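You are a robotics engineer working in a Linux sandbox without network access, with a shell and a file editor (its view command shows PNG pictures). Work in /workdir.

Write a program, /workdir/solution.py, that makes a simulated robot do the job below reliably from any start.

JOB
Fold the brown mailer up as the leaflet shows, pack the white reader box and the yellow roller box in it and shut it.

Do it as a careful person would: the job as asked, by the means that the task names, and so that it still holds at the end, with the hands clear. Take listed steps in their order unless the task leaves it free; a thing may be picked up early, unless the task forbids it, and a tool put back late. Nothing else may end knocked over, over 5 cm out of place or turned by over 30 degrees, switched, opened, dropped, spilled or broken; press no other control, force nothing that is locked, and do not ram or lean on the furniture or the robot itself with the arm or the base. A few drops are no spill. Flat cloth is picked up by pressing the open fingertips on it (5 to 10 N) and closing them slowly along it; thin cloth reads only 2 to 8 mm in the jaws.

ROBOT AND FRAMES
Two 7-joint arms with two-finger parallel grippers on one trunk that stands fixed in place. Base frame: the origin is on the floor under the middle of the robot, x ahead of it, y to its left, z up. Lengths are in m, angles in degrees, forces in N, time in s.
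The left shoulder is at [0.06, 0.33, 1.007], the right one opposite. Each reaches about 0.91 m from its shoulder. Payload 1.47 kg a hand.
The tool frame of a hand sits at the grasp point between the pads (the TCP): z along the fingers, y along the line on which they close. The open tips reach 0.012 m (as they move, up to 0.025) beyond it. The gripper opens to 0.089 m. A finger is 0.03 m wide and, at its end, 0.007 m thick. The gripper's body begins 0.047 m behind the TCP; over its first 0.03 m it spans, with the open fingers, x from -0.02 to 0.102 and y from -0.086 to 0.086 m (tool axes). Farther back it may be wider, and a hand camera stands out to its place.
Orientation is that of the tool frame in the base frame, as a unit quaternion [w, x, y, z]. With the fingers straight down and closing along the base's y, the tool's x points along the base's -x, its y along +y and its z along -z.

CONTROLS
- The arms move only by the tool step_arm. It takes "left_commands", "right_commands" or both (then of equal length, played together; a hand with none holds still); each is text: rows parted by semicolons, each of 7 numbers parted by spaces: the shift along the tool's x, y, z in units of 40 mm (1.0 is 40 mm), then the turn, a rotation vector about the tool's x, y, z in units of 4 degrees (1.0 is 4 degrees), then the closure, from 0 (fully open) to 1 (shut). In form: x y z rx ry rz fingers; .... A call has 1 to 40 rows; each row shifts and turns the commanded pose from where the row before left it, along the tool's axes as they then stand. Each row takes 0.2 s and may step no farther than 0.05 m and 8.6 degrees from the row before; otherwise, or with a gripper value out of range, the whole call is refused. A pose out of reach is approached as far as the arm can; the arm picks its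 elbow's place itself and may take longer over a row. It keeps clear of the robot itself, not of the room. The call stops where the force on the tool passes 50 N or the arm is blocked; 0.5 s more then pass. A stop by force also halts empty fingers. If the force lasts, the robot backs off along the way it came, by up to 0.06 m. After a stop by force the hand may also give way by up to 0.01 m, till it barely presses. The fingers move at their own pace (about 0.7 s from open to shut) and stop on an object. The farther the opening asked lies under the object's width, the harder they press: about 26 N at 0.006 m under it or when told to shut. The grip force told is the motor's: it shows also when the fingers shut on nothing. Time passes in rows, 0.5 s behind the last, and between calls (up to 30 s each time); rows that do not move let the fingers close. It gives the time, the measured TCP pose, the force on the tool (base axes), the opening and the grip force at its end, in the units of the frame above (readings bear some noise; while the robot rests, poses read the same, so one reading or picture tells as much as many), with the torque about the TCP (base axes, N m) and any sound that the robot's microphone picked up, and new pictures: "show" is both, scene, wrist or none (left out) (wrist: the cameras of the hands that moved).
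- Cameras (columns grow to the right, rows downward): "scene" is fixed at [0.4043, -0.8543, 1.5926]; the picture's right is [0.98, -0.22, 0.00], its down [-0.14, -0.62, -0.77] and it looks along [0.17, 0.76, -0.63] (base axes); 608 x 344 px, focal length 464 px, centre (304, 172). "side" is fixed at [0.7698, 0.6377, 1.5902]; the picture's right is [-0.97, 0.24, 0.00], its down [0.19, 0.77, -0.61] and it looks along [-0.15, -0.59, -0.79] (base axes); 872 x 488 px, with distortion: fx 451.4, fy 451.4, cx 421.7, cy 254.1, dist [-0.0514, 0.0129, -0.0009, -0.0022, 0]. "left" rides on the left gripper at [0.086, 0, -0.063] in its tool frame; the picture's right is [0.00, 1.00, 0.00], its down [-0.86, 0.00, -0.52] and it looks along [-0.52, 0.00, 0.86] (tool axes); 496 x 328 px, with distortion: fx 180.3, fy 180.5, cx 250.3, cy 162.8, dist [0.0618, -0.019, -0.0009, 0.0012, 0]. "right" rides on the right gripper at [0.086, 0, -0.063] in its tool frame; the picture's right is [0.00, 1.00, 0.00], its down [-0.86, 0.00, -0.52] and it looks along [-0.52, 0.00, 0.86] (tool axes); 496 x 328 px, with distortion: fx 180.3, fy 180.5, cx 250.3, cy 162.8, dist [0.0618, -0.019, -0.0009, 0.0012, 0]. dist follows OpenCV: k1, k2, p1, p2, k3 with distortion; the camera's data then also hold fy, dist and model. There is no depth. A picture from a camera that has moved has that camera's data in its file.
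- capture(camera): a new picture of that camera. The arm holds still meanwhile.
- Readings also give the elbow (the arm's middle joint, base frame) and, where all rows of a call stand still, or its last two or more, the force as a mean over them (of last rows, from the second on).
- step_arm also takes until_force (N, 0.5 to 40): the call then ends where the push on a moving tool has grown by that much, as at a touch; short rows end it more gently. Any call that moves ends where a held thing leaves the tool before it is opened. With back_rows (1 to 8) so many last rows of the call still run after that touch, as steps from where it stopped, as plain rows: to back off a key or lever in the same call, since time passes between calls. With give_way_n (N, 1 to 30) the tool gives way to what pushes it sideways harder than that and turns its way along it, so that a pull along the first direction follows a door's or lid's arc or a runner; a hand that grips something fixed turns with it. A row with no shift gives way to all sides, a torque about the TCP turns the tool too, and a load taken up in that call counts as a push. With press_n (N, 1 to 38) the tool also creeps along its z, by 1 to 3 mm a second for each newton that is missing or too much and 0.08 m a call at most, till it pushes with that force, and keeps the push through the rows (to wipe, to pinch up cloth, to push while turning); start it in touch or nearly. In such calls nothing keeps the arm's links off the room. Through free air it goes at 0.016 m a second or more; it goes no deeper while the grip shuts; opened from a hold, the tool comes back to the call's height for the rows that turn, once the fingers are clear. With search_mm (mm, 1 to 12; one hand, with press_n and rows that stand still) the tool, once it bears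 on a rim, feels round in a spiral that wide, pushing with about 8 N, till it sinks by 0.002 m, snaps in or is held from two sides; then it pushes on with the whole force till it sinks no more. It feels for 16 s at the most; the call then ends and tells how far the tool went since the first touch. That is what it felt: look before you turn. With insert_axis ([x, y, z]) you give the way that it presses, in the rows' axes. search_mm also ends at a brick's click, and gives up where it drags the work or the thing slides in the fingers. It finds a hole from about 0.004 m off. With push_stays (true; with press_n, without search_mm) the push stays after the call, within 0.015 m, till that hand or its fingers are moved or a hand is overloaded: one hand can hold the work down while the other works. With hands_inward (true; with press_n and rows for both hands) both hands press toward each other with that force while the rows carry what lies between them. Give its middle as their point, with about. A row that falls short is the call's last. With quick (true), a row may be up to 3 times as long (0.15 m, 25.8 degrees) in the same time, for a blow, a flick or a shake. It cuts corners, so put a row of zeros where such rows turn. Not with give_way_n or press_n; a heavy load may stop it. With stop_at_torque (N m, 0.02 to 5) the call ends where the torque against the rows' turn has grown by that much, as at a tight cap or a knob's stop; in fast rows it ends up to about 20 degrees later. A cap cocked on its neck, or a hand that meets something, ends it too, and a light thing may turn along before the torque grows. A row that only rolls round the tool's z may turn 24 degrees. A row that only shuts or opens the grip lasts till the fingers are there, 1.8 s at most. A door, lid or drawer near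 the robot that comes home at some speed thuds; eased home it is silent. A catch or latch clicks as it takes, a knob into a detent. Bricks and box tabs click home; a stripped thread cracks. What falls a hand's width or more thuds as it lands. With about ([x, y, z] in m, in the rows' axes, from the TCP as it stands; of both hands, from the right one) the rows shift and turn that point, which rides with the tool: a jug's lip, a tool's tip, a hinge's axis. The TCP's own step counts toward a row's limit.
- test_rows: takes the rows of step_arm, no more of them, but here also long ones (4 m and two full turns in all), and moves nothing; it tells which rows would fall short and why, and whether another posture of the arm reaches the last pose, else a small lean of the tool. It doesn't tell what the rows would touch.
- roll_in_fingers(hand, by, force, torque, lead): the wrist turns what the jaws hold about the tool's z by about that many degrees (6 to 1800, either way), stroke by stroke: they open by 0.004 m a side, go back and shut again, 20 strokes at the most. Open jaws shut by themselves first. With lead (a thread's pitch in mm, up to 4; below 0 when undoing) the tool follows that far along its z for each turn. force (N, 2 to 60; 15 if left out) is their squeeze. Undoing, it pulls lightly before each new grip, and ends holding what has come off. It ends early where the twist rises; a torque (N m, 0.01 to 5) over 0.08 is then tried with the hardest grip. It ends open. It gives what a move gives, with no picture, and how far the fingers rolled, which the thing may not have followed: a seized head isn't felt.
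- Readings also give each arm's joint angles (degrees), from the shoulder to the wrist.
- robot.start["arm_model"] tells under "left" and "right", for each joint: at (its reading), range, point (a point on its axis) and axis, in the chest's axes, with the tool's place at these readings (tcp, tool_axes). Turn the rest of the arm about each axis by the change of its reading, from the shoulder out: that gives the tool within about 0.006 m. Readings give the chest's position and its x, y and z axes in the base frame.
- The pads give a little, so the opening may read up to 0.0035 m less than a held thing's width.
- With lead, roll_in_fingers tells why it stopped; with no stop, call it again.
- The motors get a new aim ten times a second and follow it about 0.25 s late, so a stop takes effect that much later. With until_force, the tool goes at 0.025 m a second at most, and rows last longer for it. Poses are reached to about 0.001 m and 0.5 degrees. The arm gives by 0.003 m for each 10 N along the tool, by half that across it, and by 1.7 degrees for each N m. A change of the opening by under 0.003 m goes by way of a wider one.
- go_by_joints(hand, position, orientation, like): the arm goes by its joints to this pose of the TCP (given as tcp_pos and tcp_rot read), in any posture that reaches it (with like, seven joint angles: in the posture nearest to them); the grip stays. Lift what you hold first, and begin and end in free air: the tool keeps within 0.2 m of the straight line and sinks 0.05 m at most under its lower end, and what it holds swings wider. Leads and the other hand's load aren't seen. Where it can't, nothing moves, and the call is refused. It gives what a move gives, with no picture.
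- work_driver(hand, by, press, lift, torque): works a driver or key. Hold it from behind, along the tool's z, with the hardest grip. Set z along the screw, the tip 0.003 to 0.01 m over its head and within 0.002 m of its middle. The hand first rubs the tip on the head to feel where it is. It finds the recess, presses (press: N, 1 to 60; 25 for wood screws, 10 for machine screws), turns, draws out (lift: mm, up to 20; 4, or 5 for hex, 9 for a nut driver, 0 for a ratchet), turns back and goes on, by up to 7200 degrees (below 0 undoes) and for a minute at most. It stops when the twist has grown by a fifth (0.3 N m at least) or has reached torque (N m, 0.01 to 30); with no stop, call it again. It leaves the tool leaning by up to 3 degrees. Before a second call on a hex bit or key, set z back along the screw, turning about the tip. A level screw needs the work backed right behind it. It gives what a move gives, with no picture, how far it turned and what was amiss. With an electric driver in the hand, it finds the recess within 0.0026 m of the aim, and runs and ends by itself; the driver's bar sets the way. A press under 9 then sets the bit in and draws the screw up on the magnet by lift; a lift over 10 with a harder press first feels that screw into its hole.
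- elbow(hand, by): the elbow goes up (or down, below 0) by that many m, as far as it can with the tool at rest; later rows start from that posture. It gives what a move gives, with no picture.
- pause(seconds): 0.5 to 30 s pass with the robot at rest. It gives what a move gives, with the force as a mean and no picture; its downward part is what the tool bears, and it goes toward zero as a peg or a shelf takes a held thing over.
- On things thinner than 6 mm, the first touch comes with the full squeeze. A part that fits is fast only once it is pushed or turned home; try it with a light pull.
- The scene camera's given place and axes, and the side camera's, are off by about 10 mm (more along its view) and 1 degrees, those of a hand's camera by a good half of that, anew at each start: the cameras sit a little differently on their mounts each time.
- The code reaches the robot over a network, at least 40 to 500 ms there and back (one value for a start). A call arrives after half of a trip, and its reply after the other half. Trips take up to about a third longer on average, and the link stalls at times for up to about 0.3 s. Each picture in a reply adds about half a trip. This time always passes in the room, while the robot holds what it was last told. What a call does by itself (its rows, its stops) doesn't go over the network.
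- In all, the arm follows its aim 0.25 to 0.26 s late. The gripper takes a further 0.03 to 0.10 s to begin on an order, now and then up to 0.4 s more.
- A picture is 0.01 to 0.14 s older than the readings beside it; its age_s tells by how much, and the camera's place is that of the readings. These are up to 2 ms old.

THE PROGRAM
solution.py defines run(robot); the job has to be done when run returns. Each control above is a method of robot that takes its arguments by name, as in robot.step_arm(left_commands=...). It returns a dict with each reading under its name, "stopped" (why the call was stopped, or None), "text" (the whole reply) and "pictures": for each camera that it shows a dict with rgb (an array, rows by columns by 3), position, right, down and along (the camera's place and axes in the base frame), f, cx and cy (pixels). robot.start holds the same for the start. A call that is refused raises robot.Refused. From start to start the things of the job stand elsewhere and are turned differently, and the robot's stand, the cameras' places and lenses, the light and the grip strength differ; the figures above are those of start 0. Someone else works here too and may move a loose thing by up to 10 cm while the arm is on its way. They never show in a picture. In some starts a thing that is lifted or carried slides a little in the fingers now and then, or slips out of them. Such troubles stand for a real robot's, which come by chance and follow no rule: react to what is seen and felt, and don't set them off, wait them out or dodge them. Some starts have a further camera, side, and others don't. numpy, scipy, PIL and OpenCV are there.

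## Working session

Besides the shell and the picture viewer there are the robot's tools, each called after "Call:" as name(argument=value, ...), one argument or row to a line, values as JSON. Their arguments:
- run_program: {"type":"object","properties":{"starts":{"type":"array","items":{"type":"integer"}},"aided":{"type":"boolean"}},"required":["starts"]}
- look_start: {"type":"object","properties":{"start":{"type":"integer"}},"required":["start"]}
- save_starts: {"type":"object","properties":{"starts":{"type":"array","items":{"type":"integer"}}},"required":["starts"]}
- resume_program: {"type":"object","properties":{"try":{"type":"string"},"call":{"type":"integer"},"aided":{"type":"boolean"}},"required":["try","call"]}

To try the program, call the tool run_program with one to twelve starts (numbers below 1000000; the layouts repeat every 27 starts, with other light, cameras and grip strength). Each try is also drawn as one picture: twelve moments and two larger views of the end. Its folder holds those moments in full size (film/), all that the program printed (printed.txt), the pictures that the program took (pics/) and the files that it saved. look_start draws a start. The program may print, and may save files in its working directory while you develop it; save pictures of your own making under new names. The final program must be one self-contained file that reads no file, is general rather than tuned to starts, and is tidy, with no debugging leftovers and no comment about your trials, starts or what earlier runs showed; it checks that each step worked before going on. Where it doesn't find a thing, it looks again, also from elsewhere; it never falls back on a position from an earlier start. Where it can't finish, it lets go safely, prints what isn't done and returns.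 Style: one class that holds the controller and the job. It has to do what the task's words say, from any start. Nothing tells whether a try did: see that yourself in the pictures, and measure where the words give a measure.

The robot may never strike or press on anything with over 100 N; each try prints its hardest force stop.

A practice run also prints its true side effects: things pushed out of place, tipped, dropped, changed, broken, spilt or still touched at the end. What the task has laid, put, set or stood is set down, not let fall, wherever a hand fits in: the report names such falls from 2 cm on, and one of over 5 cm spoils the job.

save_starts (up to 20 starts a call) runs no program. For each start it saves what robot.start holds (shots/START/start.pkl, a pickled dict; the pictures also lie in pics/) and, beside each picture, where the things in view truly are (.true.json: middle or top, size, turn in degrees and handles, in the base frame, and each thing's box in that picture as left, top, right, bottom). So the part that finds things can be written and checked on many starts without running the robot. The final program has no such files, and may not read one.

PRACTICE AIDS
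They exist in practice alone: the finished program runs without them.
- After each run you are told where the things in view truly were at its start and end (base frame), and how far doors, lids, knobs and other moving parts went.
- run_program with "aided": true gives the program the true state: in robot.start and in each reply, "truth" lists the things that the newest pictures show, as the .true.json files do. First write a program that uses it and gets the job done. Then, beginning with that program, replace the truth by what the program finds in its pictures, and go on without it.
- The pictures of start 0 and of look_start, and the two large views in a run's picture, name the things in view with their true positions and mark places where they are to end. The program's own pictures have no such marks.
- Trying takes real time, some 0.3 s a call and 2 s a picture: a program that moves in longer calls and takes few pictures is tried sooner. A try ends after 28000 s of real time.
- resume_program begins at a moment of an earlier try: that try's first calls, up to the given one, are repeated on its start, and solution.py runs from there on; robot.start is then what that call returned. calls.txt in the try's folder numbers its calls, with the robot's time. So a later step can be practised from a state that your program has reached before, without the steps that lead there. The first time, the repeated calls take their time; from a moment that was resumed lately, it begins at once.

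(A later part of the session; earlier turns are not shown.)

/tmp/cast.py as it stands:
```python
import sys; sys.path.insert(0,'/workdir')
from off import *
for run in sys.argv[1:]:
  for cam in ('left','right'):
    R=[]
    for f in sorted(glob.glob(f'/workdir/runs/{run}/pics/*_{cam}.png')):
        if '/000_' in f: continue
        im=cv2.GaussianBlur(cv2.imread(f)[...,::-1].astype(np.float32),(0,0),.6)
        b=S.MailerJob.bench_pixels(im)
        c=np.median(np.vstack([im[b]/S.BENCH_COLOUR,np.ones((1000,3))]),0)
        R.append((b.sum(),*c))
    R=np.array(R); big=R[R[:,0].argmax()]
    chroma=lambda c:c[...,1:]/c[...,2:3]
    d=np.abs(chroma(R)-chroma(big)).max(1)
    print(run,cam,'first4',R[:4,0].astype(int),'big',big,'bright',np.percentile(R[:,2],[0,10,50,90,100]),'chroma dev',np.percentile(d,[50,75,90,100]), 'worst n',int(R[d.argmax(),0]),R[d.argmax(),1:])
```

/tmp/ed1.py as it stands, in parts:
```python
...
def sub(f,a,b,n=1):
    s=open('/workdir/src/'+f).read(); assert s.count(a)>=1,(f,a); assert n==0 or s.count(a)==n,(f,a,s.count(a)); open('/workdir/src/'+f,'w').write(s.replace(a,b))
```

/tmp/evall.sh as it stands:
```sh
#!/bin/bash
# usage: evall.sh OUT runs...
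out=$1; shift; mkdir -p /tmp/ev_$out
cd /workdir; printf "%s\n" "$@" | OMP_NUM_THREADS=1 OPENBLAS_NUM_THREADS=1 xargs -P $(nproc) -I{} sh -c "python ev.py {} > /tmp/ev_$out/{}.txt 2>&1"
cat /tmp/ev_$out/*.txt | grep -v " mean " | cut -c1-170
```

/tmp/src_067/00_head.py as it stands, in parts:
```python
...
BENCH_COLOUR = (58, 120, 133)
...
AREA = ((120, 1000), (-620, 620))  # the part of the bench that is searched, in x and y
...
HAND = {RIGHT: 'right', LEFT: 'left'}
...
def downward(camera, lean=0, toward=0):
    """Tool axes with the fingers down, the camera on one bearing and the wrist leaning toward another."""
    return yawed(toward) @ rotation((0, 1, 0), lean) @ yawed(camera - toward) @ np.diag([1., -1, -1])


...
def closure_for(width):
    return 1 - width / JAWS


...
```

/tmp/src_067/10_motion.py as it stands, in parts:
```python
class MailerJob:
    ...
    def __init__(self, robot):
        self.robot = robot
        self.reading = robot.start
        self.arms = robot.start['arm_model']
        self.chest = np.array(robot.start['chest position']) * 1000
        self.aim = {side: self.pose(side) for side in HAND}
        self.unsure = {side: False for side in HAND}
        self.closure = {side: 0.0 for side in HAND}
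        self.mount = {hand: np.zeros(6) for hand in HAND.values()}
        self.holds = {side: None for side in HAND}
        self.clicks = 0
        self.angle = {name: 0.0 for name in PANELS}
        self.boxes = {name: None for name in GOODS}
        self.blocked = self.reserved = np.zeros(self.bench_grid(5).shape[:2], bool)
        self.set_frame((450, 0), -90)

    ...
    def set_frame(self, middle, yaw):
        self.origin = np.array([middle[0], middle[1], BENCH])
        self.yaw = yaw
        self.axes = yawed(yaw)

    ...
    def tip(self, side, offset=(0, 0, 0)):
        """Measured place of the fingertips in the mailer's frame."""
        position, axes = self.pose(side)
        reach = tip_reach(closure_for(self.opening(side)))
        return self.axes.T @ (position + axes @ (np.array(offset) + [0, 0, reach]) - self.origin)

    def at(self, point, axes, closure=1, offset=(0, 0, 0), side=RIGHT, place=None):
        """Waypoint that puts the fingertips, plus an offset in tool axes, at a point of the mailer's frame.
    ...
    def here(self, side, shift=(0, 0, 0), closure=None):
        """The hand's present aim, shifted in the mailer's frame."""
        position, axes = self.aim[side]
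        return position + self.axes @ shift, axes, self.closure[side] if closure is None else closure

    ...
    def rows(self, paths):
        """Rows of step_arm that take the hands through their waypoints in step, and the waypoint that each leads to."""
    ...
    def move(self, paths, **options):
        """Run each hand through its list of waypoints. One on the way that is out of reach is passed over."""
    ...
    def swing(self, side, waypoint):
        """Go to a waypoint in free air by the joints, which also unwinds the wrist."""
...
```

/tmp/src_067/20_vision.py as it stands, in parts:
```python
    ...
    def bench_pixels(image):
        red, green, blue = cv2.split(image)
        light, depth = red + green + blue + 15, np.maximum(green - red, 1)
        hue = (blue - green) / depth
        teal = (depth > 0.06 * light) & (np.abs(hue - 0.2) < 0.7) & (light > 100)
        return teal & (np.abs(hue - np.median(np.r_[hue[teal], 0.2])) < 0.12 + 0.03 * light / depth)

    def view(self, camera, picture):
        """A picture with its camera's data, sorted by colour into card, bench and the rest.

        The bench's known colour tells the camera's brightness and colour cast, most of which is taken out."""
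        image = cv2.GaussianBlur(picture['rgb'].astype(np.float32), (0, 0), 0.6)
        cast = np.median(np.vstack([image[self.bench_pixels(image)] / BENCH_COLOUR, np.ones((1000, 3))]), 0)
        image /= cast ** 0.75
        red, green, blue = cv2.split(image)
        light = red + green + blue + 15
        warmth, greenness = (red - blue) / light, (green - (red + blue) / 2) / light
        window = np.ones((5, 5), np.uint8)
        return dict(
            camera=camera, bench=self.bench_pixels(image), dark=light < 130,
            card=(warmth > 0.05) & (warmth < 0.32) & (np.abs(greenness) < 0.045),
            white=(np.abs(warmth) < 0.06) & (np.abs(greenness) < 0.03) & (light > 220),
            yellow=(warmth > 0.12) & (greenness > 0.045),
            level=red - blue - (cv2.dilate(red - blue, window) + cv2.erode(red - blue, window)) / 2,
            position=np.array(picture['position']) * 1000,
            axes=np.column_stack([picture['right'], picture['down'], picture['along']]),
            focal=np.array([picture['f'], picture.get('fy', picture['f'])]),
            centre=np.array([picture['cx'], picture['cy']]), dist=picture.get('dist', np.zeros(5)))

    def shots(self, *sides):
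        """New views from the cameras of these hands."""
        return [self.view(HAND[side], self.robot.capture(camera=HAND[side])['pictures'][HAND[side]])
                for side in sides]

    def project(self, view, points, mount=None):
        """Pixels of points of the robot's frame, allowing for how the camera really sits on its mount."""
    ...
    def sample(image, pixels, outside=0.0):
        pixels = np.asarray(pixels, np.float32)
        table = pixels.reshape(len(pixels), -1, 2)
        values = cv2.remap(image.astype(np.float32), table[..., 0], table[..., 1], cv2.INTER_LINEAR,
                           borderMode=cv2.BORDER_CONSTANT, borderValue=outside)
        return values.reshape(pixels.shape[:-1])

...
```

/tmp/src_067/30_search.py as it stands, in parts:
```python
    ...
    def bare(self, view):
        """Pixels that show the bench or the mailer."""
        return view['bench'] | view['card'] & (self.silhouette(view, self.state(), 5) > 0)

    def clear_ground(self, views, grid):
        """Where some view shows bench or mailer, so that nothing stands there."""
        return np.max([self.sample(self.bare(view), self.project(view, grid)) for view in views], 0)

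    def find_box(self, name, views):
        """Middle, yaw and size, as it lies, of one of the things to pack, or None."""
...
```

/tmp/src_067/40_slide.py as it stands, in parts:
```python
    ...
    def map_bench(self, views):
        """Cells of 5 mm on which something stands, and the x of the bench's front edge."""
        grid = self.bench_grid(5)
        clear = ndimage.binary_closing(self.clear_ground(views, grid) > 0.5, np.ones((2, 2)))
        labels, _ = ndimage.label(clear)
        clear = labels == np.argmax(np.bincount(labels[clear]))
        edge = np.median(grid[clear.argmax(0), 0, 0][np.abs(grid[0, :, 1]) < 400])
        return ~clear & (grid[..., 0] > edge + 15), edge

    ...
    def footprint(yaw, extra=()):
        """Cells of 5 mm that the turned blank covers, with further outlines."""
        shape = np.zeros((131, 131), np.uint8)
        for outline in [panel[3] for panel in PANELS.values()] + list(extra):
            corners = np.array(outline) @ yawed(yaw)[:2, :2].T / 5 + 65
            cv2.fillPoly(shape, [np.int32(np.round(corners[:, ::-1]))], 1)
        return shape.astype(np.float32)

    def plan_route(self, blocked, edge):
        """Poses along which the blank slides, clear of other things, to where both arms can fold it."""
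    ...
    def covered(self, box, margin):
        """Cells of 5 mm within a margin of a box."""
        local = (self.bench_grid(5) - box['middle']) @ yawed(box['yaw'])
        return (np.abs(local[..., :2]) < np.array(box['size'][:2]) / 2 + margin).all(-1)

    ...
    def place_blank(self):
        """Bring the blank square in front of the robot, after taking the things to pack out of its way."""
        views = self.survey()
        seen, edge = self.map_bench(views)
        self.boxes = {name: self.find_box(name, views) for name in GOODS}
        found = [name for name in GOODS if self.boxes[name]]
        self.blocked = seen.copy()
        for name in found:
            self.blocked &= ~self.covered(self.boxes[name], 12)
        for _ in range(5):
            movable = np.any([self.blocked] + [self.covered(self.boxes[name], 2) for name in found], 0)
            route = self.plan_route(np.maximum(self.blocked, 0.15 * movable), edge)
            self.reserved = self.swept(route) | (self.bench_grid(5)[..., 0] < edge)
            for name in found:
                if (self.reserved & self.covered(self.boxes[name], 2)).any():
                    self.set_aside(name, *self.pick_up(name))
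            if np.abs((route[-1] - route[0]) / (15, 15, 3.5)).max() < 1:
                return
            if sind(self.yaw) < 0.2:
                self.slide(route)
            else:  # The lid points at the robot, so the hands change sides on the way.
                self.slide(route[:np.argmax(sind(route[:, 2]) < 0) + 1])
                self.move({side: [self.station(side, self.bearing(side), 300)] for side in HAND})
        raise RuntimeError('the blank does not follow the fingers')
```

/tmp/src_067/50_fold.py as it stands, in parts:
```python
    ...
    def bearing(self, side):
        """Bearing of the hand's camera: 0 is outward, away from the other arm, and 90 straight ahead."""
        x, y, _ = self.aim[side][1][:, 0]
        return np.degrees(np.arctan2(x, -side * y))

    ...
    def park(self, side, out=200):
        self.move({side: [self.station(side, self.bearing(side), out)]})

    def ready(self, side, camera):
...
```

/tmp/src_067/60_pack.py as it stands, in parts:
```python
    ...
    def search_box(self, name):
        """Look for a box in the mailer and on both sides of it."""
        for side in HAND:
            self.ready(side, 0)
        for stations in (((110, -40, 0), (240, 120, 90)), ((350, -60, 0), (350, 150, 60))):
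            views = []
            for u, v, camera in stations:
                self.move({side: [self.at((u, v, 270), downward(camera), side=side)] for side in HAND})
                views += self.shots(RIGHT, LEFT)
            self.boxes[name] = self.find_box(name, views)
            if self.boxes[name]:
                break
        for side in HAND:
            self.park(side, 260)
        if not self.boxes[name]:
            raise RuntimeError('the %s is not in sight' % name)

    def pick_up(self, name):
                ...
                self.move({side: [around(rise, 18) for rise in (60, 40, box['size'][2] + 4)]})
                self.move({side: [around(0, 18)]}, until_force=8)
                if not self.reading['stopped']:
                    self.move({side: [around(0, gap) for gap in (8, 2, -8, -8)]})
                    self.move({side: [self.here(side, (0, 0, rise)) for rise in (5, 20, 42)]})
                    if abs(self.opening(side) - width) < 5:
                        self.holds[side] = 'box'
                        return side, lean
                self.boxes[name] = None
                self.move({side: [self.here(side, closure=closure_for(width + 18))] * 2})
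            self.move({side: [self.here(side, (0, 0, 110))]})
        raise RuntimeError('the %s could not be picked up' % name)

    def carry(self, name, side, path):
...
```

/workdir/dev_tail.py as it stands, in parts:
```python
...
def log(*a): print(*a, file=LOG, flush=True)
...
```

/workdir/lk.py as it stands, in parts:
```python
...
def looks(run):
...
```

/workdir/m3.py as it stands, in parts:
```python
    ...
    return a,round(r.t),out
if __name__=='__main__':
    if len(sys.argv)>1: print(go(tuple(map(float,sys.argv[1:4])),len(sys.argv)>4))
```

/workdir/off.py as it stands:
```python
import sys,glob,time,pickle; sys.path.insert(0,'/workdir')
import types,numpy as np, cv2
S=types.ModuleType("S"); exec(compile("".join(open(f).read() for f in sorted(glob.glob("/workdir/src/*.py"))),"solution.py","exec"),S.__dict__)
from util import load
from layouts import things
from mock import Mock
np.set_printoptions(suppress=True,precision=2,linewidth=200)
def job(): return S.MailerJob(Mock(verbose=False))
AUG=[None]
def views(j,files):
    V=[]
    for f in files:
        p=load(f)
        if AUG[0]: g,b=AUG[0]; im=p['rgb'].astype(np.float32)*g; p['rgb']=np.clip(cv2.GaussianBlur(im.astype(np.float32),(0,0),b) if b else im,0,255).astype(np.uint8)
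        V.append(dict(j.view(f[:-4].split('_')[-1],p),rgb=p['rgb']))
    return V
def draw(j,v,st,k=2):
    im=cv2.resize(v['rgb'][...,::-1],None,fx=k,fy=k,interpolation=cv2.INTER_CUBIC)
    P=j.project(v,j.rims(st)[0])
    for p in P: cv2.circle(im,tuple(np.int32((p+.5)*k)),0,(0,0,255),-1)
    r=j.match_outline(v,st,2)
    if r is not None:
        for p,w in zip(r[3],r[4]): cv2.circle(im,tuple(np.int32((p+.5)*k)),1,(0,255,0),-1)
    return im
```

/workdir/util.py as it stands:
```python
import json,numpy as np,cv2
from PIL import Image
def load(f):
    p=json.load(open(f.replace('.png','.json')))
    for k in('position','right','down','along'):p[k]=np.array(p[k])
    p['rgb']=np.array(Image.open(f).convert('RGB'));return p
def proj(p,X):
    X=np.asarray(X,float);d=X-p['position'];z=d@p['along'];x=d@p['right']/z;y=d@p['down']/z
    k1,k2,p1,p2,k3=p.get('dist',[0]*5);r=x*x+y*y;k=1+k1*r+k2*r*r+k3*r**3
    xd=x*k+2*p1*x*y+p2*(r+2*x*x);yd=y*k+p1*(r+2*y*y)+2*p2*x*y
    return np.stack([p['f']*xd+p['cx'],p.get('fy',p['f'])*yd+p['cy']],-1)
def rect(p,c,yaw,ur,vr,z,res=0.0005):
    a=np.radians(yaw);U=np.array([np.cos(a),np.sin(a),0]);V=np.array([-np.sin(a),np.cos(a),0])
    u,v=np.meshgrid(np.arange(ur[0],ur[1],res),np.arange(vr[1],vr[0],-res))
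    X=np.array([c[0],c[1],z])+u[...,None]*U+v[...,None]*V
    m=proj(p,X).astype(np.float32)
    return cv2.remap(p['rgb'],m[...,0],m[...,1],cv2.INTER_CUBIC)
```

```bash
cd /workdir; cat > /tmp/e.py <<'EOF'
exec(open('/tmp/ed1.py').read())
sub('20_vision.py', '''        The bench's known colour tells the camera's brightness and colour cast, most of which is taken out."""
''', '''        The picture that has shown most of the bench, whose colour is known, tells the camera's brightness
        and colour cast, most of which is taken out."""
''')
sub('20_vision.py', '''        cast = np.median(np.vstack([image[self.bench_pixels(image)] / BENCH_COLOUR, np.ones((1000, 3))]), 0)
        image /= cast ** 0.75
''', '''        bench = image[self.bench_pixels(image)]
        if len(bench) > self.most_bench[camera]:
            self.most_bench[camera], self.cast[camera] = len(bench), np.median(bench / BENCH_COLOUR, 0)
        image /= self.cast[camera] ** 0.75
''')
sub('10_motion.py', '''        self.holds = {side: None for side in HAND}
''', '''        self.cast = {hand: np.ones(3) for hand in HAND.values()}
        self.most_bench = {hand: 5000 for hand in HAND.values()}
        self.holds = {side: None for side in HAND}
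''')
EOF
python /tmp/e.py; time /tmp/evall.sh new $(ls runs | grep "^06[67]") > /tmp/new.txt; grep -v "fold_ears True q0.[89]\|fold_wing True q0.[89]" /tmp/new.txt; for k in old new; do cat /tmp/ev_$k/*.txt | grep " mean " | sed 's/[][]/ /g' | awk '{q+=$7; a+=$9; b+=$10; c+=$11; n++} END {print q/n, a/n, b/n, c/n}'; done
```

```text
066_start1020 82.8 fold_front_wall True q0.96 n1 [ 0.6 -3.1] 0.4 {} 0.4s
066_start1020 257.4 hold_front_wall True q0.91 n1 [ 2.5 -1. ] 0.2 {} 0.2s
066_start1023 51.0 slide False q0.46 n2 [-0.   0.1] -0.5 {} 0.5s
066_start1023 111.2 hold_front_wall True q0.50 n2 [2.7 0.9] -0.3 {} 0.5s
066_start1023 138.7 fold_back_wall False q0.46 n2 [-1.  -0.4] -0.3 {} 0.6s
066_start1023 260.1 raise_side True q0.64 n7 [-0.4  3.5] 0.6 {} 1.4s
066_start1023 332.6 square_walls True q0.74 n7 [-0.3  1.6] 0.1 {} 1.5s
066_start41 341.9 square_walls True q0.91 n1 [-2.6  1.2] -0.1 {} 0.3s
067_start1001 42.2 slide True q0.61 n2 [ -2.  -26.4] 2.3 {} 0.6s
067_start1001 164.9 fold_ears True q0.76 n2 [ 0.3 -0. ] 0.1 {} 0.4s
067_start1001 266.1 raise_side True q0.78 n7 [1.5 1.5] 0.5 {'right outer wall': (38, 42)} 1.3s
067_start1001 566.1 shut_lid True q0.82 n7 [ 0.8 -2.5] -1.9 {} 1.9s
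067_start1004 237.7 hold_front_wall True q0.95 n1 [2.5 0.5] 0.4 {} 0.2s
067_start1004 267.9 fold_back_wall True q0.80 n2 [1.3 1.3] 0.3 {} 0.5s
067_start1007 43.6 slide True q0.80 n2 [-0.4 -1. ] -0.0 {} 0.5s
067_start1007 367.3 square_walls True q0.87 n1 [ 0.3 -0.1] -0.5 {'back wall': (65, 61)} 0.3s
067_start1007 405.6 square_walls True q0.77 n7 [-0.8  0.9] 0.5 {} 1.2s
067_start1024 176.7 hold_front_wall True q0.80 n2 [-0.3  0.7] -0.4 {} 0.5s
067_start1024 182.8 fold_ears True q0.67 n2 [-0.6  0.3] -0.2 {} 0.5s
067_start1024 199.8 fold_ears True q0.70 n15 [-0.1  0.1] -0.2 {'left front ear': (78, 74)} 2.8s
0.9315 0.585 0.8375 0.313
0.929 0.6 0.839 0.3125
real	2m11.421s
user	4m4.604s
sys	0m6.103s
```

```bash
cd /workdir; cat > /tmp/masks.py <<'EOF'
import sys; sys.path.insert(0,'/workdir')
from lk import *
run=sys.argv[1]; ts=[float(t) for t in sys.argv[2:]]
j=job(); rows=[]
for L in looks(run):
    if L['clock']>max(ts)+.2: break
    V=views(j,L['files'])
    if any(abs(L['clock']-t)<.2 for t in ts):
        print(L['clock'],j.cast,j.most_bench)
        im=np.hstack([np.dstack([v['card'],v['bench'],v['dark']])*255 for v in V]).astype(np.uint8)
        rows.append(np.hstack([np.hstack([cv2.imread(f) for f in L['files']]),im[...,::-1]]))
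im=np.vstack(rows); cv2.imwrite('/workdir/v/b.png',cv2.resize(im,None,fx=.7,fy=.7,interpolation=cv2.INTER_AREA))
EOF
python /tmp/masks.py 067_start1024 182.8 199.8; python /tmp/cast.py 067_start1024 067_start1004
```

```text
182.8 {'right': array([0.82, 0.83, 0.86]), 'left': array([1.04, 0.89, 0.9 ])} {'right': 48315, 'left': 79754}
199.8 {'right': array([0.82, 0.83, 0.86]), 'left': array([1.04, 0.89, 0.9 ])} {'right': 48315, 'left': 79754}
067_start1024 left first4 [59628 29327 48575 36968] big [92860.       0.96     0.98     1.  ] bright [0.7  0.78 0.91 1.   1.07] chroma dev [0.03 0.08 0.1  0.45] worst n 6695 [1.   0.7  0.68]
067_start1024 right first4 [42544 38773 38149 51471] big [87905.       0.79     0.77     0.79] bright [0.66 0.74 0.82 0.88 0.93] chroma dev [0.02 0.02 0.07 0.11] worst n 31800 [0.88 0.78 0.79]
067_start1004 left first4 [63207 32210 56718 42306] big [98333.       0.84     0.84     0.83] bright [0.78 0.84 0.99 1.09 1.14] chroma dev [0.06 0.09 0.1  0.19] worst n 30908 [1.16 0.98 0.95]
067_start1004 right first4 [47852 40682 43859 49617] big [101745.        0.89      0.86      0.85] bright [0.61 0.73 0.88 0.97 1.04] chroma dev [0.03 0.06 0.07 0.15] worst n 28387 [1.03 0.87 0.85]
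```

View /workdir/v/b.png

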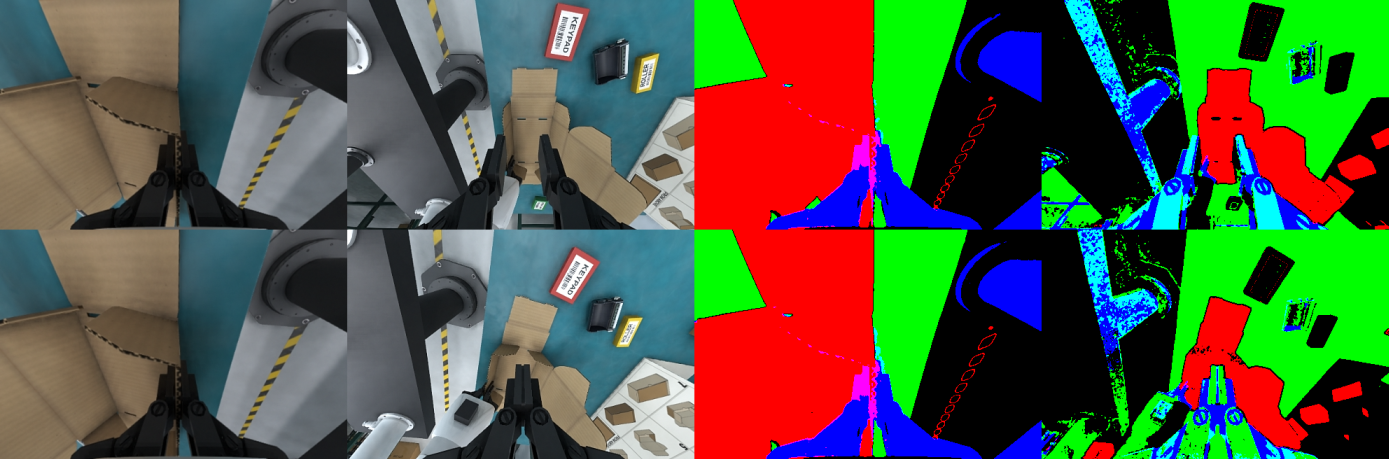

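```bash
cd /workdir; cat > /tmp/e.py <<'EOF'
exec(open('/tmp/ed1.py').read())
sub('20_vision.py', '''        The picture that has shown most of the bench, whose colour is known, tells the camera's brightness
        and colour cast, most of which is taken out."""
''', '''        The bench's known colour, in all pictures that have shown much of it, tells the camera's brightness
        and colour cast, most of which is taken out."""
''')
sub('20_vision.py', '''        if len(bench) > self.most_bench[camera]:
            self.most_bench[camera], self.cast[camera] = len(bench), np.median(bench / BENCH_COLOUR, 0)
        image /= self.cast[camera] ** 0.75
''', '''        if len(bench) > 0.12 * image[..., 0].size:
            self.casts[camera].append(np.median(bench / BENCH_COLOUR, 0))
        image /= np.median(self.casts[camera] or [1], 0) ** 0.75
''')
sub('10_motion.py', '''        self.cast = {hand: np.ones(3) for hand in HAND.values()}
        self.most_bench = {hand: 5000 for hand in HAND.values()}
''', '''        self.casts = {hand: [] for hand in HAND.values()}
''')
s=open('/workdir/ev.py').read()
s=s.replace("    E=[]\n","    E=[]; views(j,[g for g in sorted(glob.glob('/workdir/runs/'+run+'/pics/*.png')) if '/000_' not in g][:8])\n")
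open('/workdir/ev.py','w').write(s)
EOF
python /tmp/e.py; time /tmp/evall.sh new $(ls runs | grep "^06[67]") > /tmp/new.txt; grep -v "fold_ears True q0.[89]\|fold_wing True q0.[89]" /tmp/new.txt; for k in old new; do cat /tmp/ev_$k/*.txt | grep " mean " | sed 's/[][]/ /g' | awk '{q+=$7; a+=$9; b+=$10; c+=$11; n++} END {print q/n, a/n, b/n, c/n}'; done
```

```text
066_start1016 587.8 fold_wing True q0.74 n2 [ 0.7 -0.3] -0.2 {} 0.5s
066_start1016 600.0 fold_wing True q0.70 n7 [ 0.2 -1. ] -0.3 {} 1.6s
066_start1020 82.8 fold_front_wall True q0.97 n1 [ 0.6 -3.1] 0.4 {} 0.2s
066_start1020 257.4 hold_front_wall True q0.90 n1 [ 2.5 -1. ] 0.2 {} 0.2s
066_start1023 51.0 slide False q0.47 n2 [-0.   0.1] -0.5 {} 0.5s
066_start1023 111.2 hold_front_wall True q0.50 n2 [2.7 0.9] -0.3 {} 0.5s
066_start1023 138.7 fold_back_wall False q0.45 n2 [-1.  -0.4] -0.3 {} 0.5s
066_start1023 260.1 raise_side True q0.62 n7 [-0.4  3.5] 0.6 {} 1.6s
066_start1023 332.6 square_walls True q0.73 n7 [-0.3  1.6] 0.1 {} 1.6s
066_start41 341.9 square_walls True q0.91 n1 [-2.6  1.2] -0.1 {} 0.3s
067_start1001 42.2 slide True q0.61 n2 [ -2.1 -26.4] 2.3 {} 0.5s
067_start1001 164.9 fold_ears True q0.75 n2 [0.2 0. ] 0.1 {} 0.4s
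067_start1001 266.1 raise_side True q0.79 n7 [1.5 1.5] 0.5 {'right outer wall': (38, 42)} 1.5s
067_start1001 566.1 shut_lid True q0.83 n7 [ 0.9 -2.5] -1.9 {} 2.8s
067_start1007 367.3 square_walls True q0.88 n1 [ 0.3 -0.1] -0.5 {'back wall': (64, 61)} 0.2s
067_start1007 405.6 square_walls True q0.75 n7 [-0.8  1. ] 0.5 {} 1.5s
0.9315 0.585 0.8375 0.313
0.9315 0.592 0.84 0.313
real	2m18.374s
user	4m20.155s
sys	0m2.108s
```

```bash
cd /workdir; sed -i 's/j.cast,j.most_bench/{k:np.median(v,0) for k,v in j.casts.items()}/' /tmp/masks.py; python /tmp/masks.py 066_start1016 587.8 600.0; cp v/b.png v/c.png; grep -h LOOK runs/066_start1023/log.txt runs/067_start1001/log.txt runs/067_start1007/log.txt | awk '{print $2,$3}' | awk '{split($2,a,"q"); if (a[2]<0.83) print}'
```

```text
587.8 {'right': array([0.95, 0.92, 0.9 ]), 'left': array([1.12, 1.09, 1.08])}
600.0 {'right': array([0.95, 0.92, 0.9 ]), 'left': array([1.12, 1.09, 1.08])}
raise_side:1122 q0.64
square_walls:1192 q0.73
raise_side:1122 q0.81
slide:835 q0.80
start_back_crease:1023 q0.81
square_walls:1202 q0.78
```

View /workdir/v/c.png

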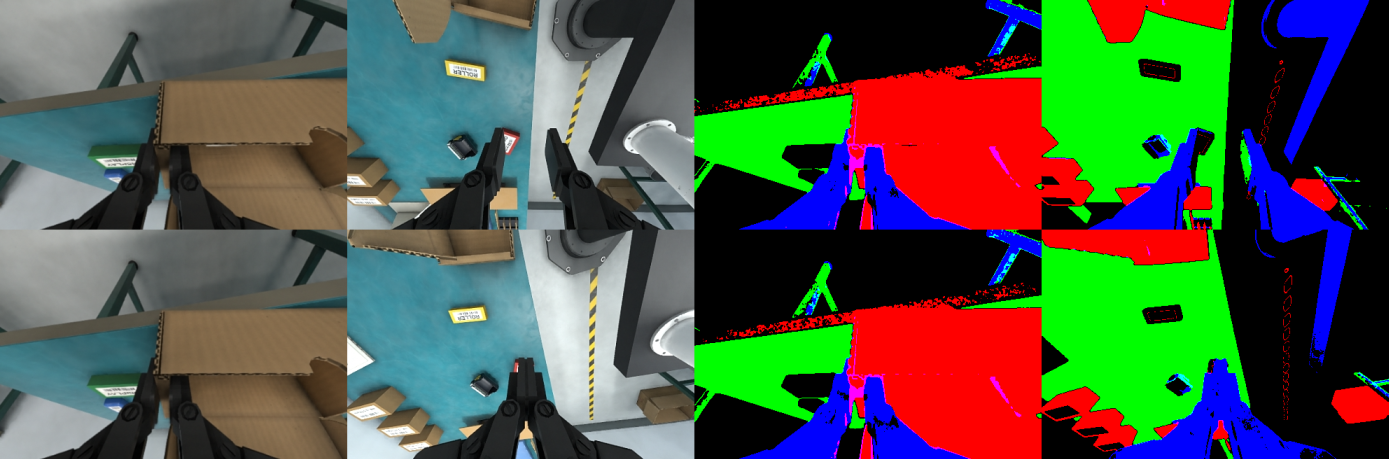

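```bash
cd /workdir; cat > /tmp/e.py <<'EOF'
exec(open('/tmp/ed1.py').read())
sub('60_pack.py', '''                self.move({side: [self.at((u, v, 270), downward(camera), side=side)] for side in HAND})
''', '''                self.move({side: [self.at((u, v, 270), downward(camera), side=side, place=(*self.origin[:2], -90))]
                           for side in HAND})
''')
sub('60_pack.py', '''                self.boxes[name] = None
                self.move({side: [self.here(side, closure=closure_for(width + 18))] * 2})
            self.move({side: [self.here(side, (0, 0, 110))]})
''', '''                self.move({side: [self.here(side, closure=closure_for(width + 18))] * 2})
            self.move({side: [self.here(side, (0, 0, 180 - self.tip(side)[2]))]})
            self.boxes[name] = self.find_box(name, self.shots(side))
''')
sub('50_fold.py', '''        self.move({side: [self.station(side, self.bearing(side), out)]})
''', '''        """Go straight to the station, or by the joints if one of them comes to its end on the way."""
        station = self.station(side, self.bearing(side), out)
        try:
            self.move({side: [station]})
        except RuntimeError:
            if self.reading['stopped']:
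                raise
            self.swing(side, station)
''')
sub('40_slide.py', '''                self.move({side: [self.station(side, self.bearing(side), 300)] for side in HAND})
''', '''                self.move({side: [self.station(side, self.bearing(side), 300)] for side in HAND})
''')
EOF
python /tmp/e.py; sed -n 1,42p runs/067_start1000/log.txt | cut -c1-170; cat rt.py | head -30
```

```text
== STAGE 0 place the blank 0.0
   1.9 survey:685 R [169.9  20.1 312.6] 88 F[0.9 0.2 0.1] L [-185.7  -25.9  290.5] 89 F[0.4 1.1 0.2] G0,0 
   3.1 survey:685 R [170.1  20.2 312.1] 88 F[ 0.2 -1.7  0.1] L [-170.4   20.   311.7] 89 F[ 0.3 -0.7  0.1] G0,0 
   6.4 survey:682 R [171.8 120.1 298.9] 0 F[ 0.4 -0.  -0.5] L [-170.6  119.9  300.7] 0 F[0.5 0.1 0.7] G23,23 
   9.9 survey:682 R [131.1  59.4 248.7] 0 F[-0.7  0.2  0.2] L [-130.8   60.2  250.2] 0 F[0.  0.3 0.4] G23,22 
  13.3 survey:682 R [109.9  59.1 189.5] 0 F[0.4 0.4 0. ] L [-110.1   60.1  190.7] 0 F[ 0.4 -0.6 -0.2] G23,23 
  BOX white reader box {'middle': array([ 610., -215.,  749.]), 'yaw': np.float64(88.0), 'size': (56, 40, 18)} [0.61, -0.215, 0.752] 88.0
  BOX yellow roller box {'middle': array([494., 212., 749.]), 'yaw': np.float64(64.0), 'size': (78, 30, 18)} [0.493, 0.211, 0.749] 64.0
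  ROUTE 245.0 [ 382.   -58.  -111.6] [410. -40. -90.] 15
  GRASP (1, np.float64(268.0), 12, 0)
  34.7 pick_up:1383 R [  1.5 137.4 189.8] 0 F[-0.8  0.3 -0.6] L [-228.1 -123.9  211.7] 0 F[ 0.5 -0.1 -0.4] G23,22 
  36.9 pick_up:1384 R [273.3  75.4 208.5] 0 F[-0.8  0.6  0.2] L [-228.1 -123.9  211.6] 0 F[-0.2  0.6  0.5] G23,23 
  39.7 pick_up:1386 R [ 63.4 269.2  95.6] 89 F[0.3 0.2 0.1] L [-228.1 -123.8  211.7] 0 F[ 0.6 -0.3  0. ] G0,23 
  BOX white reader box {'middle': array([ 610., -212.,  749.]), 'yaw': np.float64(88.0), 'size': (56, 40, 18)} [0.61, -0.215, 0.752] 88.0
  46.0 pick_up:1395 R [ 60.8 268.6  26.7] 58 F[0.6 0.6 0.9] L [-228.2 -124.   211.7] 0 F[-0.4  0.6 -0.1] G0,22 
  47.6 pick_up:1396 R [ 59.1 266.4   6.2] 58 F[-0.2  0.1  0.8] L [-228.2 -124.   211.6] 0 F[ 0.3 -0.2 -0.2] G0,23 
  50.1 pick_up:1398 R [ 59.8 267.5   6.3] 40 F[ 0.4 -0.2  0.3] L [-228.2 -123.9  211.7] 0 F[ 0.2 -0.2 -0.6] G16,23 
  51.4 pick_up:1399 R [ 57.9 268.8  49.6] 40 F[0.5 0.3 0. ] L [-228.2 -123.9  211.6] 0 F[ 0.5 -0.1 -0.4] G16,23 
  52.4 set_aside:1437 R [ 89.3 334.7  50.5] 40 F[ 0.2  0.1 -0.3] L [-228.2 -124.   211.6] 0 F[-0.1  0.6 -0.6] G16,22 
  53.7 set_down:1418 R [ 91.1 334.2  19.7] 40 F[-0.6  0.4 -0.2] L [-228.2 -124.   211.6] 0 F[ 1.  -0.7 -0.6] G16,23 
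  55.0 set_down:1419 R [ 91.4 333.2   4.2] 40 F[0.  0.  0.6] L [-228.2 -124.   211.6] 0 F[ 1.3  0.1 -0.4] G16,22 
  57.4 set_down:1421 R [ 90.8 334.3 118.2] 50 F[0.  0.  0.6] L [-228.2 -124.   211.6] 0 F[ 0.3 -0.2  1. ] G0,23 
  GRASP (-1, np.float64(244.0), 12, 0)
  60.6 pick_up:1383 R [252.5  67.  207.8] 50 F[ 0.1 -0.2  0.1] L [-228.2 -124.   211.6] 0 F[-0.2  0.1  0.7] G0,23 
  62.2 pick_up:1384 R [252.9  67.1 207.6] 50 F[-0.1  0.4 -0.2] L [-248.8 -132.5  210.8] 0 F[-0.2 -0.4 -0.5] G0,23 
  68.9 pick_up:1386 R [252.8  67.2 207.6] 50 F[-1.   0.3 -0.6] L [-296.5    7.9   95.1] 89 F[ 0.2 -0.1  0.1] G0,0 
  BOX yellow roller box {'middle': array([494., 213., 749.]), 'yaw': np.float64(63.0), 'size': (78, 30, 18)} [0.493, 0.211, 0.749] 64.0
  74.6 pick_up:1395 R [252.9  67.1 207.6] 50 F[-0.1  0.3  0.8] L [-295.3    6.5   27.9] 48 F[ 0.4 -0.9  0.7] G0,0 
  76.2 pick_up:1396 R [252.9  67.1 207.6] 50 F[ 0.1 -1.1 -0.7] L [-293.9    5.6    6. ] 48 F[-0.2 -0.9 -0.4] G0,0 
  78.0 pick_up:1398 R [252.9  67.1 207.6] 50 F[ 0.1  0.2 -0.2] L [-294.2    5.7    7.3] 30 F[-0.1  0.5 -0.3] G0,18 
  79.3 pick_up:1399 R [252.9  67.1 207.7] 50 F[-0.1 -1.1  0.6] L [-293.1    3.6   48.3] 30 F[ 0.5 -0.4 -0.6] G0,18 
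  80.2 set_aside:1437 R [252.9  67.1 207.6] 50 F[0.6 0.  0.5] L [-309.4   15.6   50.9] 30 F[ 0.   0.4 -0.8] G0,19 
  81.4 set_down:1418 R [252.9  67.2 207.6] 50 F[-1.4  0.4  0.2] L [-310.1   14.9   21. ] 30 F[ 0.  -0.1 -0.2] G0,19 
  83.0 set_down:1419 R [252.9  67.1 207.6] 50 F[ 0.2  1.1 -0.3] L [-309.4   15.2    6.3] 30 F[0.2 0.8 0.6] G0,19  
   !! stopped in row 1 (left hand): the force on the tool changed by as much as was asked; the commanded pose now lies on the row's line, as far along as the tool got
  85.3 set_down:1421 R [252.8  67.2 207.6] 50 F[ 0.1 -0.3 -0.8] L [-308.5   16.3  118. ] 40 F[-0.4  0.  -0.6] G0,0 
  87.6 slide:833 R [145.5 133.3 152. ] 50 F[-0.2 -1.6 -0.9] L [-308.5   16.6  118.3] 40 F[-0.4 -0.5 -0.6] G0,0 
  90.4 slide:833 R [145.2 133.8 152.2] 50 F[-0.9 -0.6  0.8] L [-146.   132.5  150.2] 40 F[ 0.3 -0.2  0. ] G0,0 
  92.2 slide:834 R [135.5 130.  111. ] 0 F[ 0.6 -0.3  0.5] L [-134.1  130.1  109. ] 0 F[ 0.1 -0.1 -0.1] G22,23 
  LOOK slide:835 q0.98 err [-1.3 -0.4] -0.5 at 382 -59 -111.5 tilt 0 
  94.7 slide:838 R [134.9 131.    0.7] 0 F[ 0.7 -0.2  0.3] L [-135.6  129.8    2.1] 0 F[-0.6 -0.   0.2] G22,22 
  96.4 slide:840 R [135.2 130.7  -0. ] 0 F[ 1.8 -1.4  5.2] L [-135.6  129.5    0.2] 0 F[ 1.4 -4.9  5.8] G23,22 
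import sys,pickle,glob; from off import *
from mock import Mock
seen=set()
for f in sorted(glob.glob('runs/*/route.pkl'),reverse=True):
    n=int(f.split('start')[1].split('/')[0])%27
    if n in seen: continue
    try: b,e,r,st,m=pickle.load(open(f,'rb'))
    except Exception as x: continue
    seen.add(n)
    j=S.MailerJob(Mock()); j.set_frame(r[0][:2],r[0][2]); R=j.plan_route(b,e)
    sw=j.swept(R)
    print(f.split('/')[1],n,'edge',e,r[0].round(),'old',r[-1].round(),'new',R[-1].round(),len(R),'overlap',(sw&(b>.5)).sum(),flush=True)
```

View /workdir/runs/067_start1000/film.png

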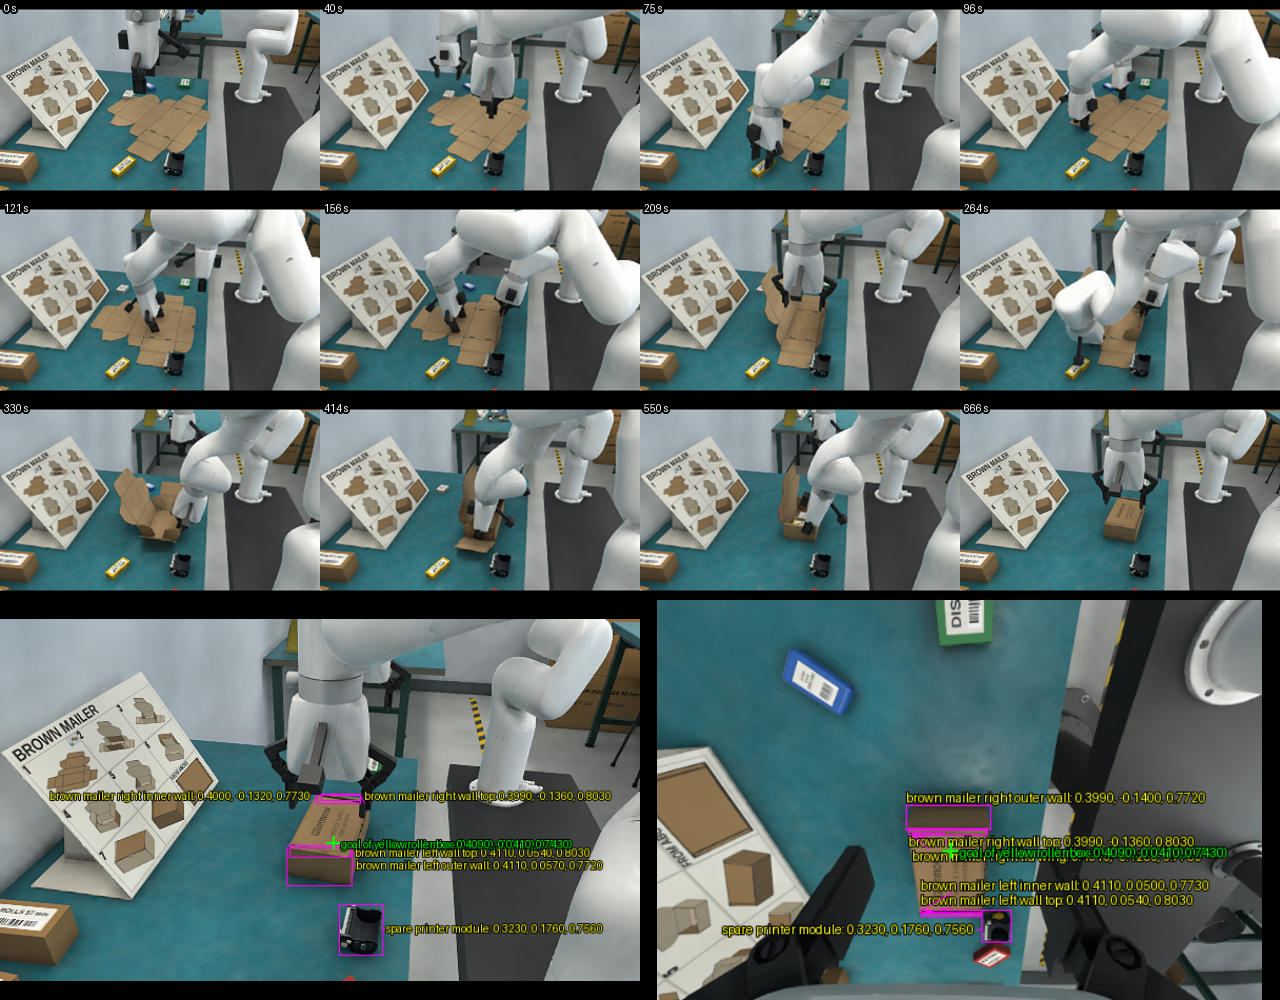

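```bash
cd /workdir; cat > /tmp/route.py <<'EOF'
import sys; sys.path.insert(0,'/workdir')
from off import *
ims=[]
for run in sys.argv[1:]:
    b,e,r,st,m=pickle.load(open(f'/workdir/runs/{run}/route.pkl','rb'))
    j=job(); j.set_frame(r[0][:2],r[0][2]); R=j.plan_route(b,e)
    def fp(p):
        x,y,yaw=p; shift=np.array([[1,0,(y-S.AREA[1][0])/5-65],[0,1,(x-S.AREA[0][0])/5-65]])
        return cv2.warpAffine(j.footprint(yaw),shift,b.shape[::-1])
    im=np.dstack([fp(R[0])*120,fp(R[-1])*140,b*255]).astype(np.uint8)
    print(run,e,r[0],r[-1],R[-1],'overlap',((fp(R[-1])>.5)&(b>.5)).sum())
    ims.append(cv2.resize(im[:140,30:-30][::-1,::-1],None,fx=3,fy=3,interpolation=cv2.INTER_NEAREST))
cv2.imwrite('/workdir/v/b.png',np.hstack(ims))
EOF
python /tmp/route.py 067_start1000 066_start1023
```

```text
067_start1000 245.0 [409.57 -41.15 -90.4 ] [409.57 -41.15 -90.4 ] [409.57 -41.15 -90.4 ] overlap 0
066_start1023 295.0 [ 441.84 -111.1   -84.95] [ 441.84 -111.1   -84.95] [ 441.84 -111.1   -84.95] overlap 0
```

View /workdir/v/b.png

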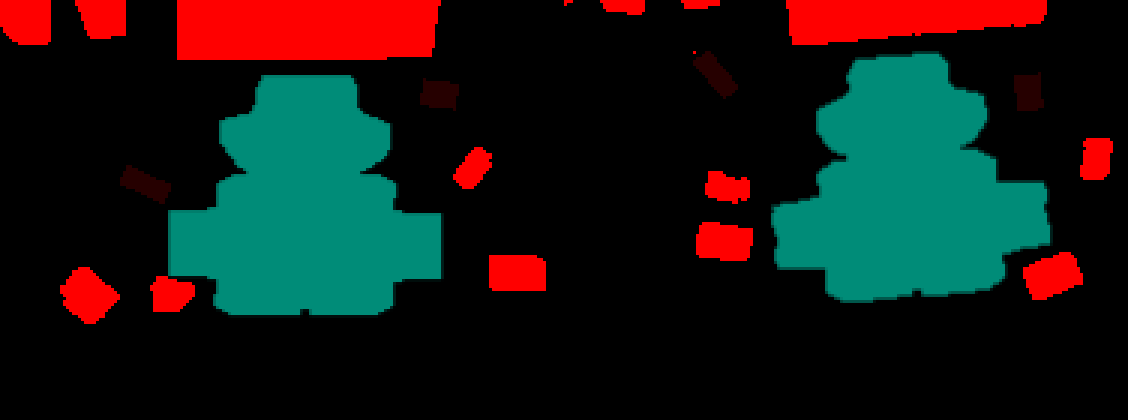

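```bash
cd /workdir; cat > /tmp/sm.py <<'EOF'
import sys; sys.path.insert(0,'/workdir')
from off import *
run=sys.argv[1]; cx,cy=map(float,sys.argv[2:4])
b,e,r,st,m=pickle.load(open(f'/workdir/runs/{run}/route.pkl','rb'))
import re
x,y,yaw=map(float,re.search(r'ROUTE \S+ \[(.*?)\]',open(f'/workdir/runs/{run}/log.txt').read())[1].split())
j=job(); j.mount=m; j.set_frame((x,y),yaw)
V=views(j,[g for g in sorted(glob.glob(f'/workdir/runs/{run}/pics/*.png')) if '/000_' not in g][:8])
X,Y=np.meshgrid(np.arange(cx+80,cx-80,-1.),np.arange(cy+80,cy-80,-1.),indexing='ij'); G=np.stack([X,Y,X*0+740],-1)
top=[];bot=[]
for v in V:
    P=j.project(v,G).astype(np.float32)
    top.append(cv2.remap(v['rgb'][...,::-1].copy(),P[...,0],P[...,1],1))
    bot.append(np.dstack([j.sample(k,P)*255 for k in (v['dark'],v['bench'],j.bare(v)&v['card'])]).astype(np.uint8))
cv2.imwrite('/workdir/v/b.png',np.vstack([np.hstack(top),np.hstack(bot)]))
EOF
python /tmp/sm.py 067_start1000 341 176
```

```text
(no output)
```

View /workdir/v/b.png

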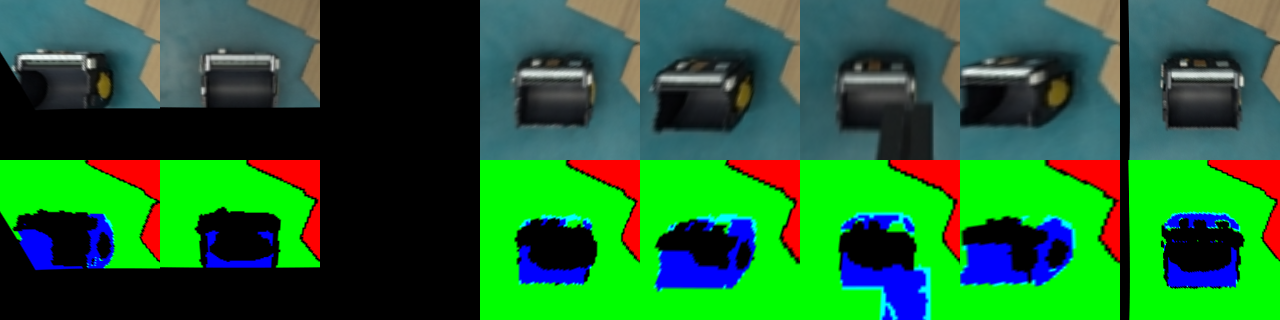

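```bash
cd /workdir; cat > /tmp/plan.py <<'EOF'
import sys,re; sys.path.insert(0,'/workdir')
from off import *
def plan(run):
    b0,e,r,st,m=pickle.load(open(f'/workdir/runs/{run}/route.pkl','rb'))
    log=open(f'/workdir/runs/{run}/log.txt').read()
    mm=re.search(r'ROUTE \S+ \[(.*?)\] \[(.*?)\]',log)
    x,y,yaw=map(float,mm[1].split())
    j=job(); j.mount=m; j.set_frame((x,y),yaw)
    V=views(j,[g for g in sorted(glob.glob(f'/workdir/runs/{run}/pics/*.png')) if '/000_' not in g][:8])
    seen,edge=j.map_bench(V)
    boxes=[dict(middle=np.array(eval(a)),yaw=float(b),size=eval(c)) for a,b,c in re.findall(r"BOX \w+ \w+ box \{'middle': array\((.*?)\), 'yaw': np.float64\((.*?)\), 'size': (\(.*?\))",log.split('ROUTE')[0])]
    bl=seen.copy()
    for b in boxes: bl&=~j.covered(b,12)
    mov=np.any([bl]+[j.covered(b,2) for b in boxes],0)
    R=j.plan_route(np.maximum(bl,.15*mov),edge)
    def fp(p):
        x,y,yaw=p; shift=np.array([[1,0,(y-S.AREA[1][0])/5-65],[0,1,(x-S.AREA[0][0])/5-65]])
        return cv2.warpAffine(j.footprint(yaw),shift,bl.shape[::-1])
    sw=np.max([fp(p) for p in R],0)
    n=int(run.split('start')[1])%27
    print(run,'L',n,'edge',edge,'cells',bl[:140,30:-30].sum(),(b0>.5)[:140,30:-30].sum(),'old',mm[2],'new',R[-1].round(),'overlap sweep',((sw>.5)&bl).sum(),'end',((fp(R[-1])>.5)&bl).sum(),flush=True)
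    im=np.dstack([sw*120,fp(R[-1])*140,np.maximum(bl*255,mov*90)]).astype(np.uint8)
    im=cv2.resize(im[10:150,30:-30][::-1,::-1],None,fx=1.6,fy=1.6,interpolation=cv2.INTER_NEAREST); cv2.putText(im,str(n),(3,215),0,.6,(255,255,255))
    return im
if __name__=='__main__':
    import multiprocessing as mp
    with mp.Pool(2) as p: ims=p.map(plan,sys.argv[1:])
    while len(ims)%5: ims.append(ims[0]*0)
    cv2.imwrite('/workdir/v/b.png',np.vstack([np.hstack(ims[i:i+5]) for i in range(0,len(ims),5)]))
EOF
cat > /tmp/e.py <<'EOF'
exec(open('/tmp/ed1.py').read())
sub('40_slide.py', '''        clear = ndimage.binary_closing(self.clear_ground(views, grid) > 0.5, np.ones((2, 2)))
''', '''        lit = [dict(view, bench=view['bench'] & ~view['dark']) for view in views]
        clear = ndimage.binary_closing(self.clear_ground(lit, grid) > 0.5, np.ones((2, 2)))
''')
EOF
python /tmp/e.py; time OMP_NUM_THREADS=1 python /tmp/plan.py $(ls runs | grep "^06[67]" | grep -v 066_start1016)  063_start27 | sort -k3 -n
```

```text
063_start27 L 0 edge 395.0 cells 2089 2026 old 470.  90. -90. new [470.  90. -90.] overlap sweep 2 end 0
067_start1000 L 1 edge 245.0 cells 2854 2845 old 410. -40. -90. new [420. -40. -90.] overlap sweep 0 end 0
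067_start1001 L 2 edge 395.0 cells 1349 1241 old 480. -10. -90. new [480. -10. -90.] overlap sweep 0 end 0
067_start1002 L 3 edge 345.0 cells 1710 1678 old 440.   0. -90. new [440.   0. -90.] overlap sweep 0 end 0
067_start1004 L 5 edge 300.0 cells 2373 2378 old 460.  70. 262. new [460.  70. 262.] overlap sweep 0 end 0
067_start1005 L 6 edge 295.0 cells 3608 3551 old 440.  70. -90. new [440.  70. -90.] overlap sweep 0 end 0
067_start1007 L 8 edge 245.0 cells 3160 3145 old 390.  -0. -90. new [390.  -0. -90.] overlap sweep 0 end 0
067_start1008 L 9 edge 345.0 cells 912 879 old 410. -30. -86. new [410. -30. -86.] overlap sweep 0 end 0
066_start1010 L 11 edge 395.0 cells 1362 1330 old 500.  20. -90. new [500.  20. -90.] overlap sweep 0 end 0
066_start1012 L 13 edge 295.0 cells 1996 1984 old 440. -60. -90. new [440. -60. -90.] overlap sweep 0 end 0
066_start41 L 14 edge 345.0 cells 735 619 old 480. -20. -90. new [480. -20. -90.] overlap sweep 0 end 0
067_start1016 L 17 edge 395.0 cells 1338 1298 old 500.  60. -98. new [500.  60. -98.] overlap sweep 0 end 0
066_start1017 L 18 edge 345.0 cells 1429 1401 old  500.   60. -102. new [ 500.   60. -102.] overlap sweep 0 end 0
066_start1018 L 19 edge 395.0 cells 1329 1270 old 500.  50. -90. new [500.  50. -90.] overlap sweep 0 end 0
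067_start1019 L 20 edge 245.0 cells 3737 3719 old 410.  30. -86. new [410.  30. -86.] overlap sweep 2 end 0
066_start1020 L 21 edge 295.0 cells 2778 2748 old 440.  10. -94. new [440.  10. -94.] overlap sweep 0 end 0
066_start1021 L 22 edge 295.0 cells 3939 3560 old 480. 100. -90. new [480. 100. -90.] overlap sweep 0 end 0
066_start1022 L 23 edge 245.0 cells 3798 3737 old 400.  10. -90. new [400.  10. -90.] overlap sweep 0 end 0
066_start1023 L 24 edge 295.0 cells 1785 1776 old  440. -110.  -86. new [ 440. -110.  -86.] overlap sweep 0 end 0
067_start1024 L 25 edge 345.0 cells 1507 1473 old 459.6  57.  -90.5 new [460.  57. -90.] overlap sweep 0 end 0
real	0m23.486s
user	0m38.899s
sys	0m2.915s
```

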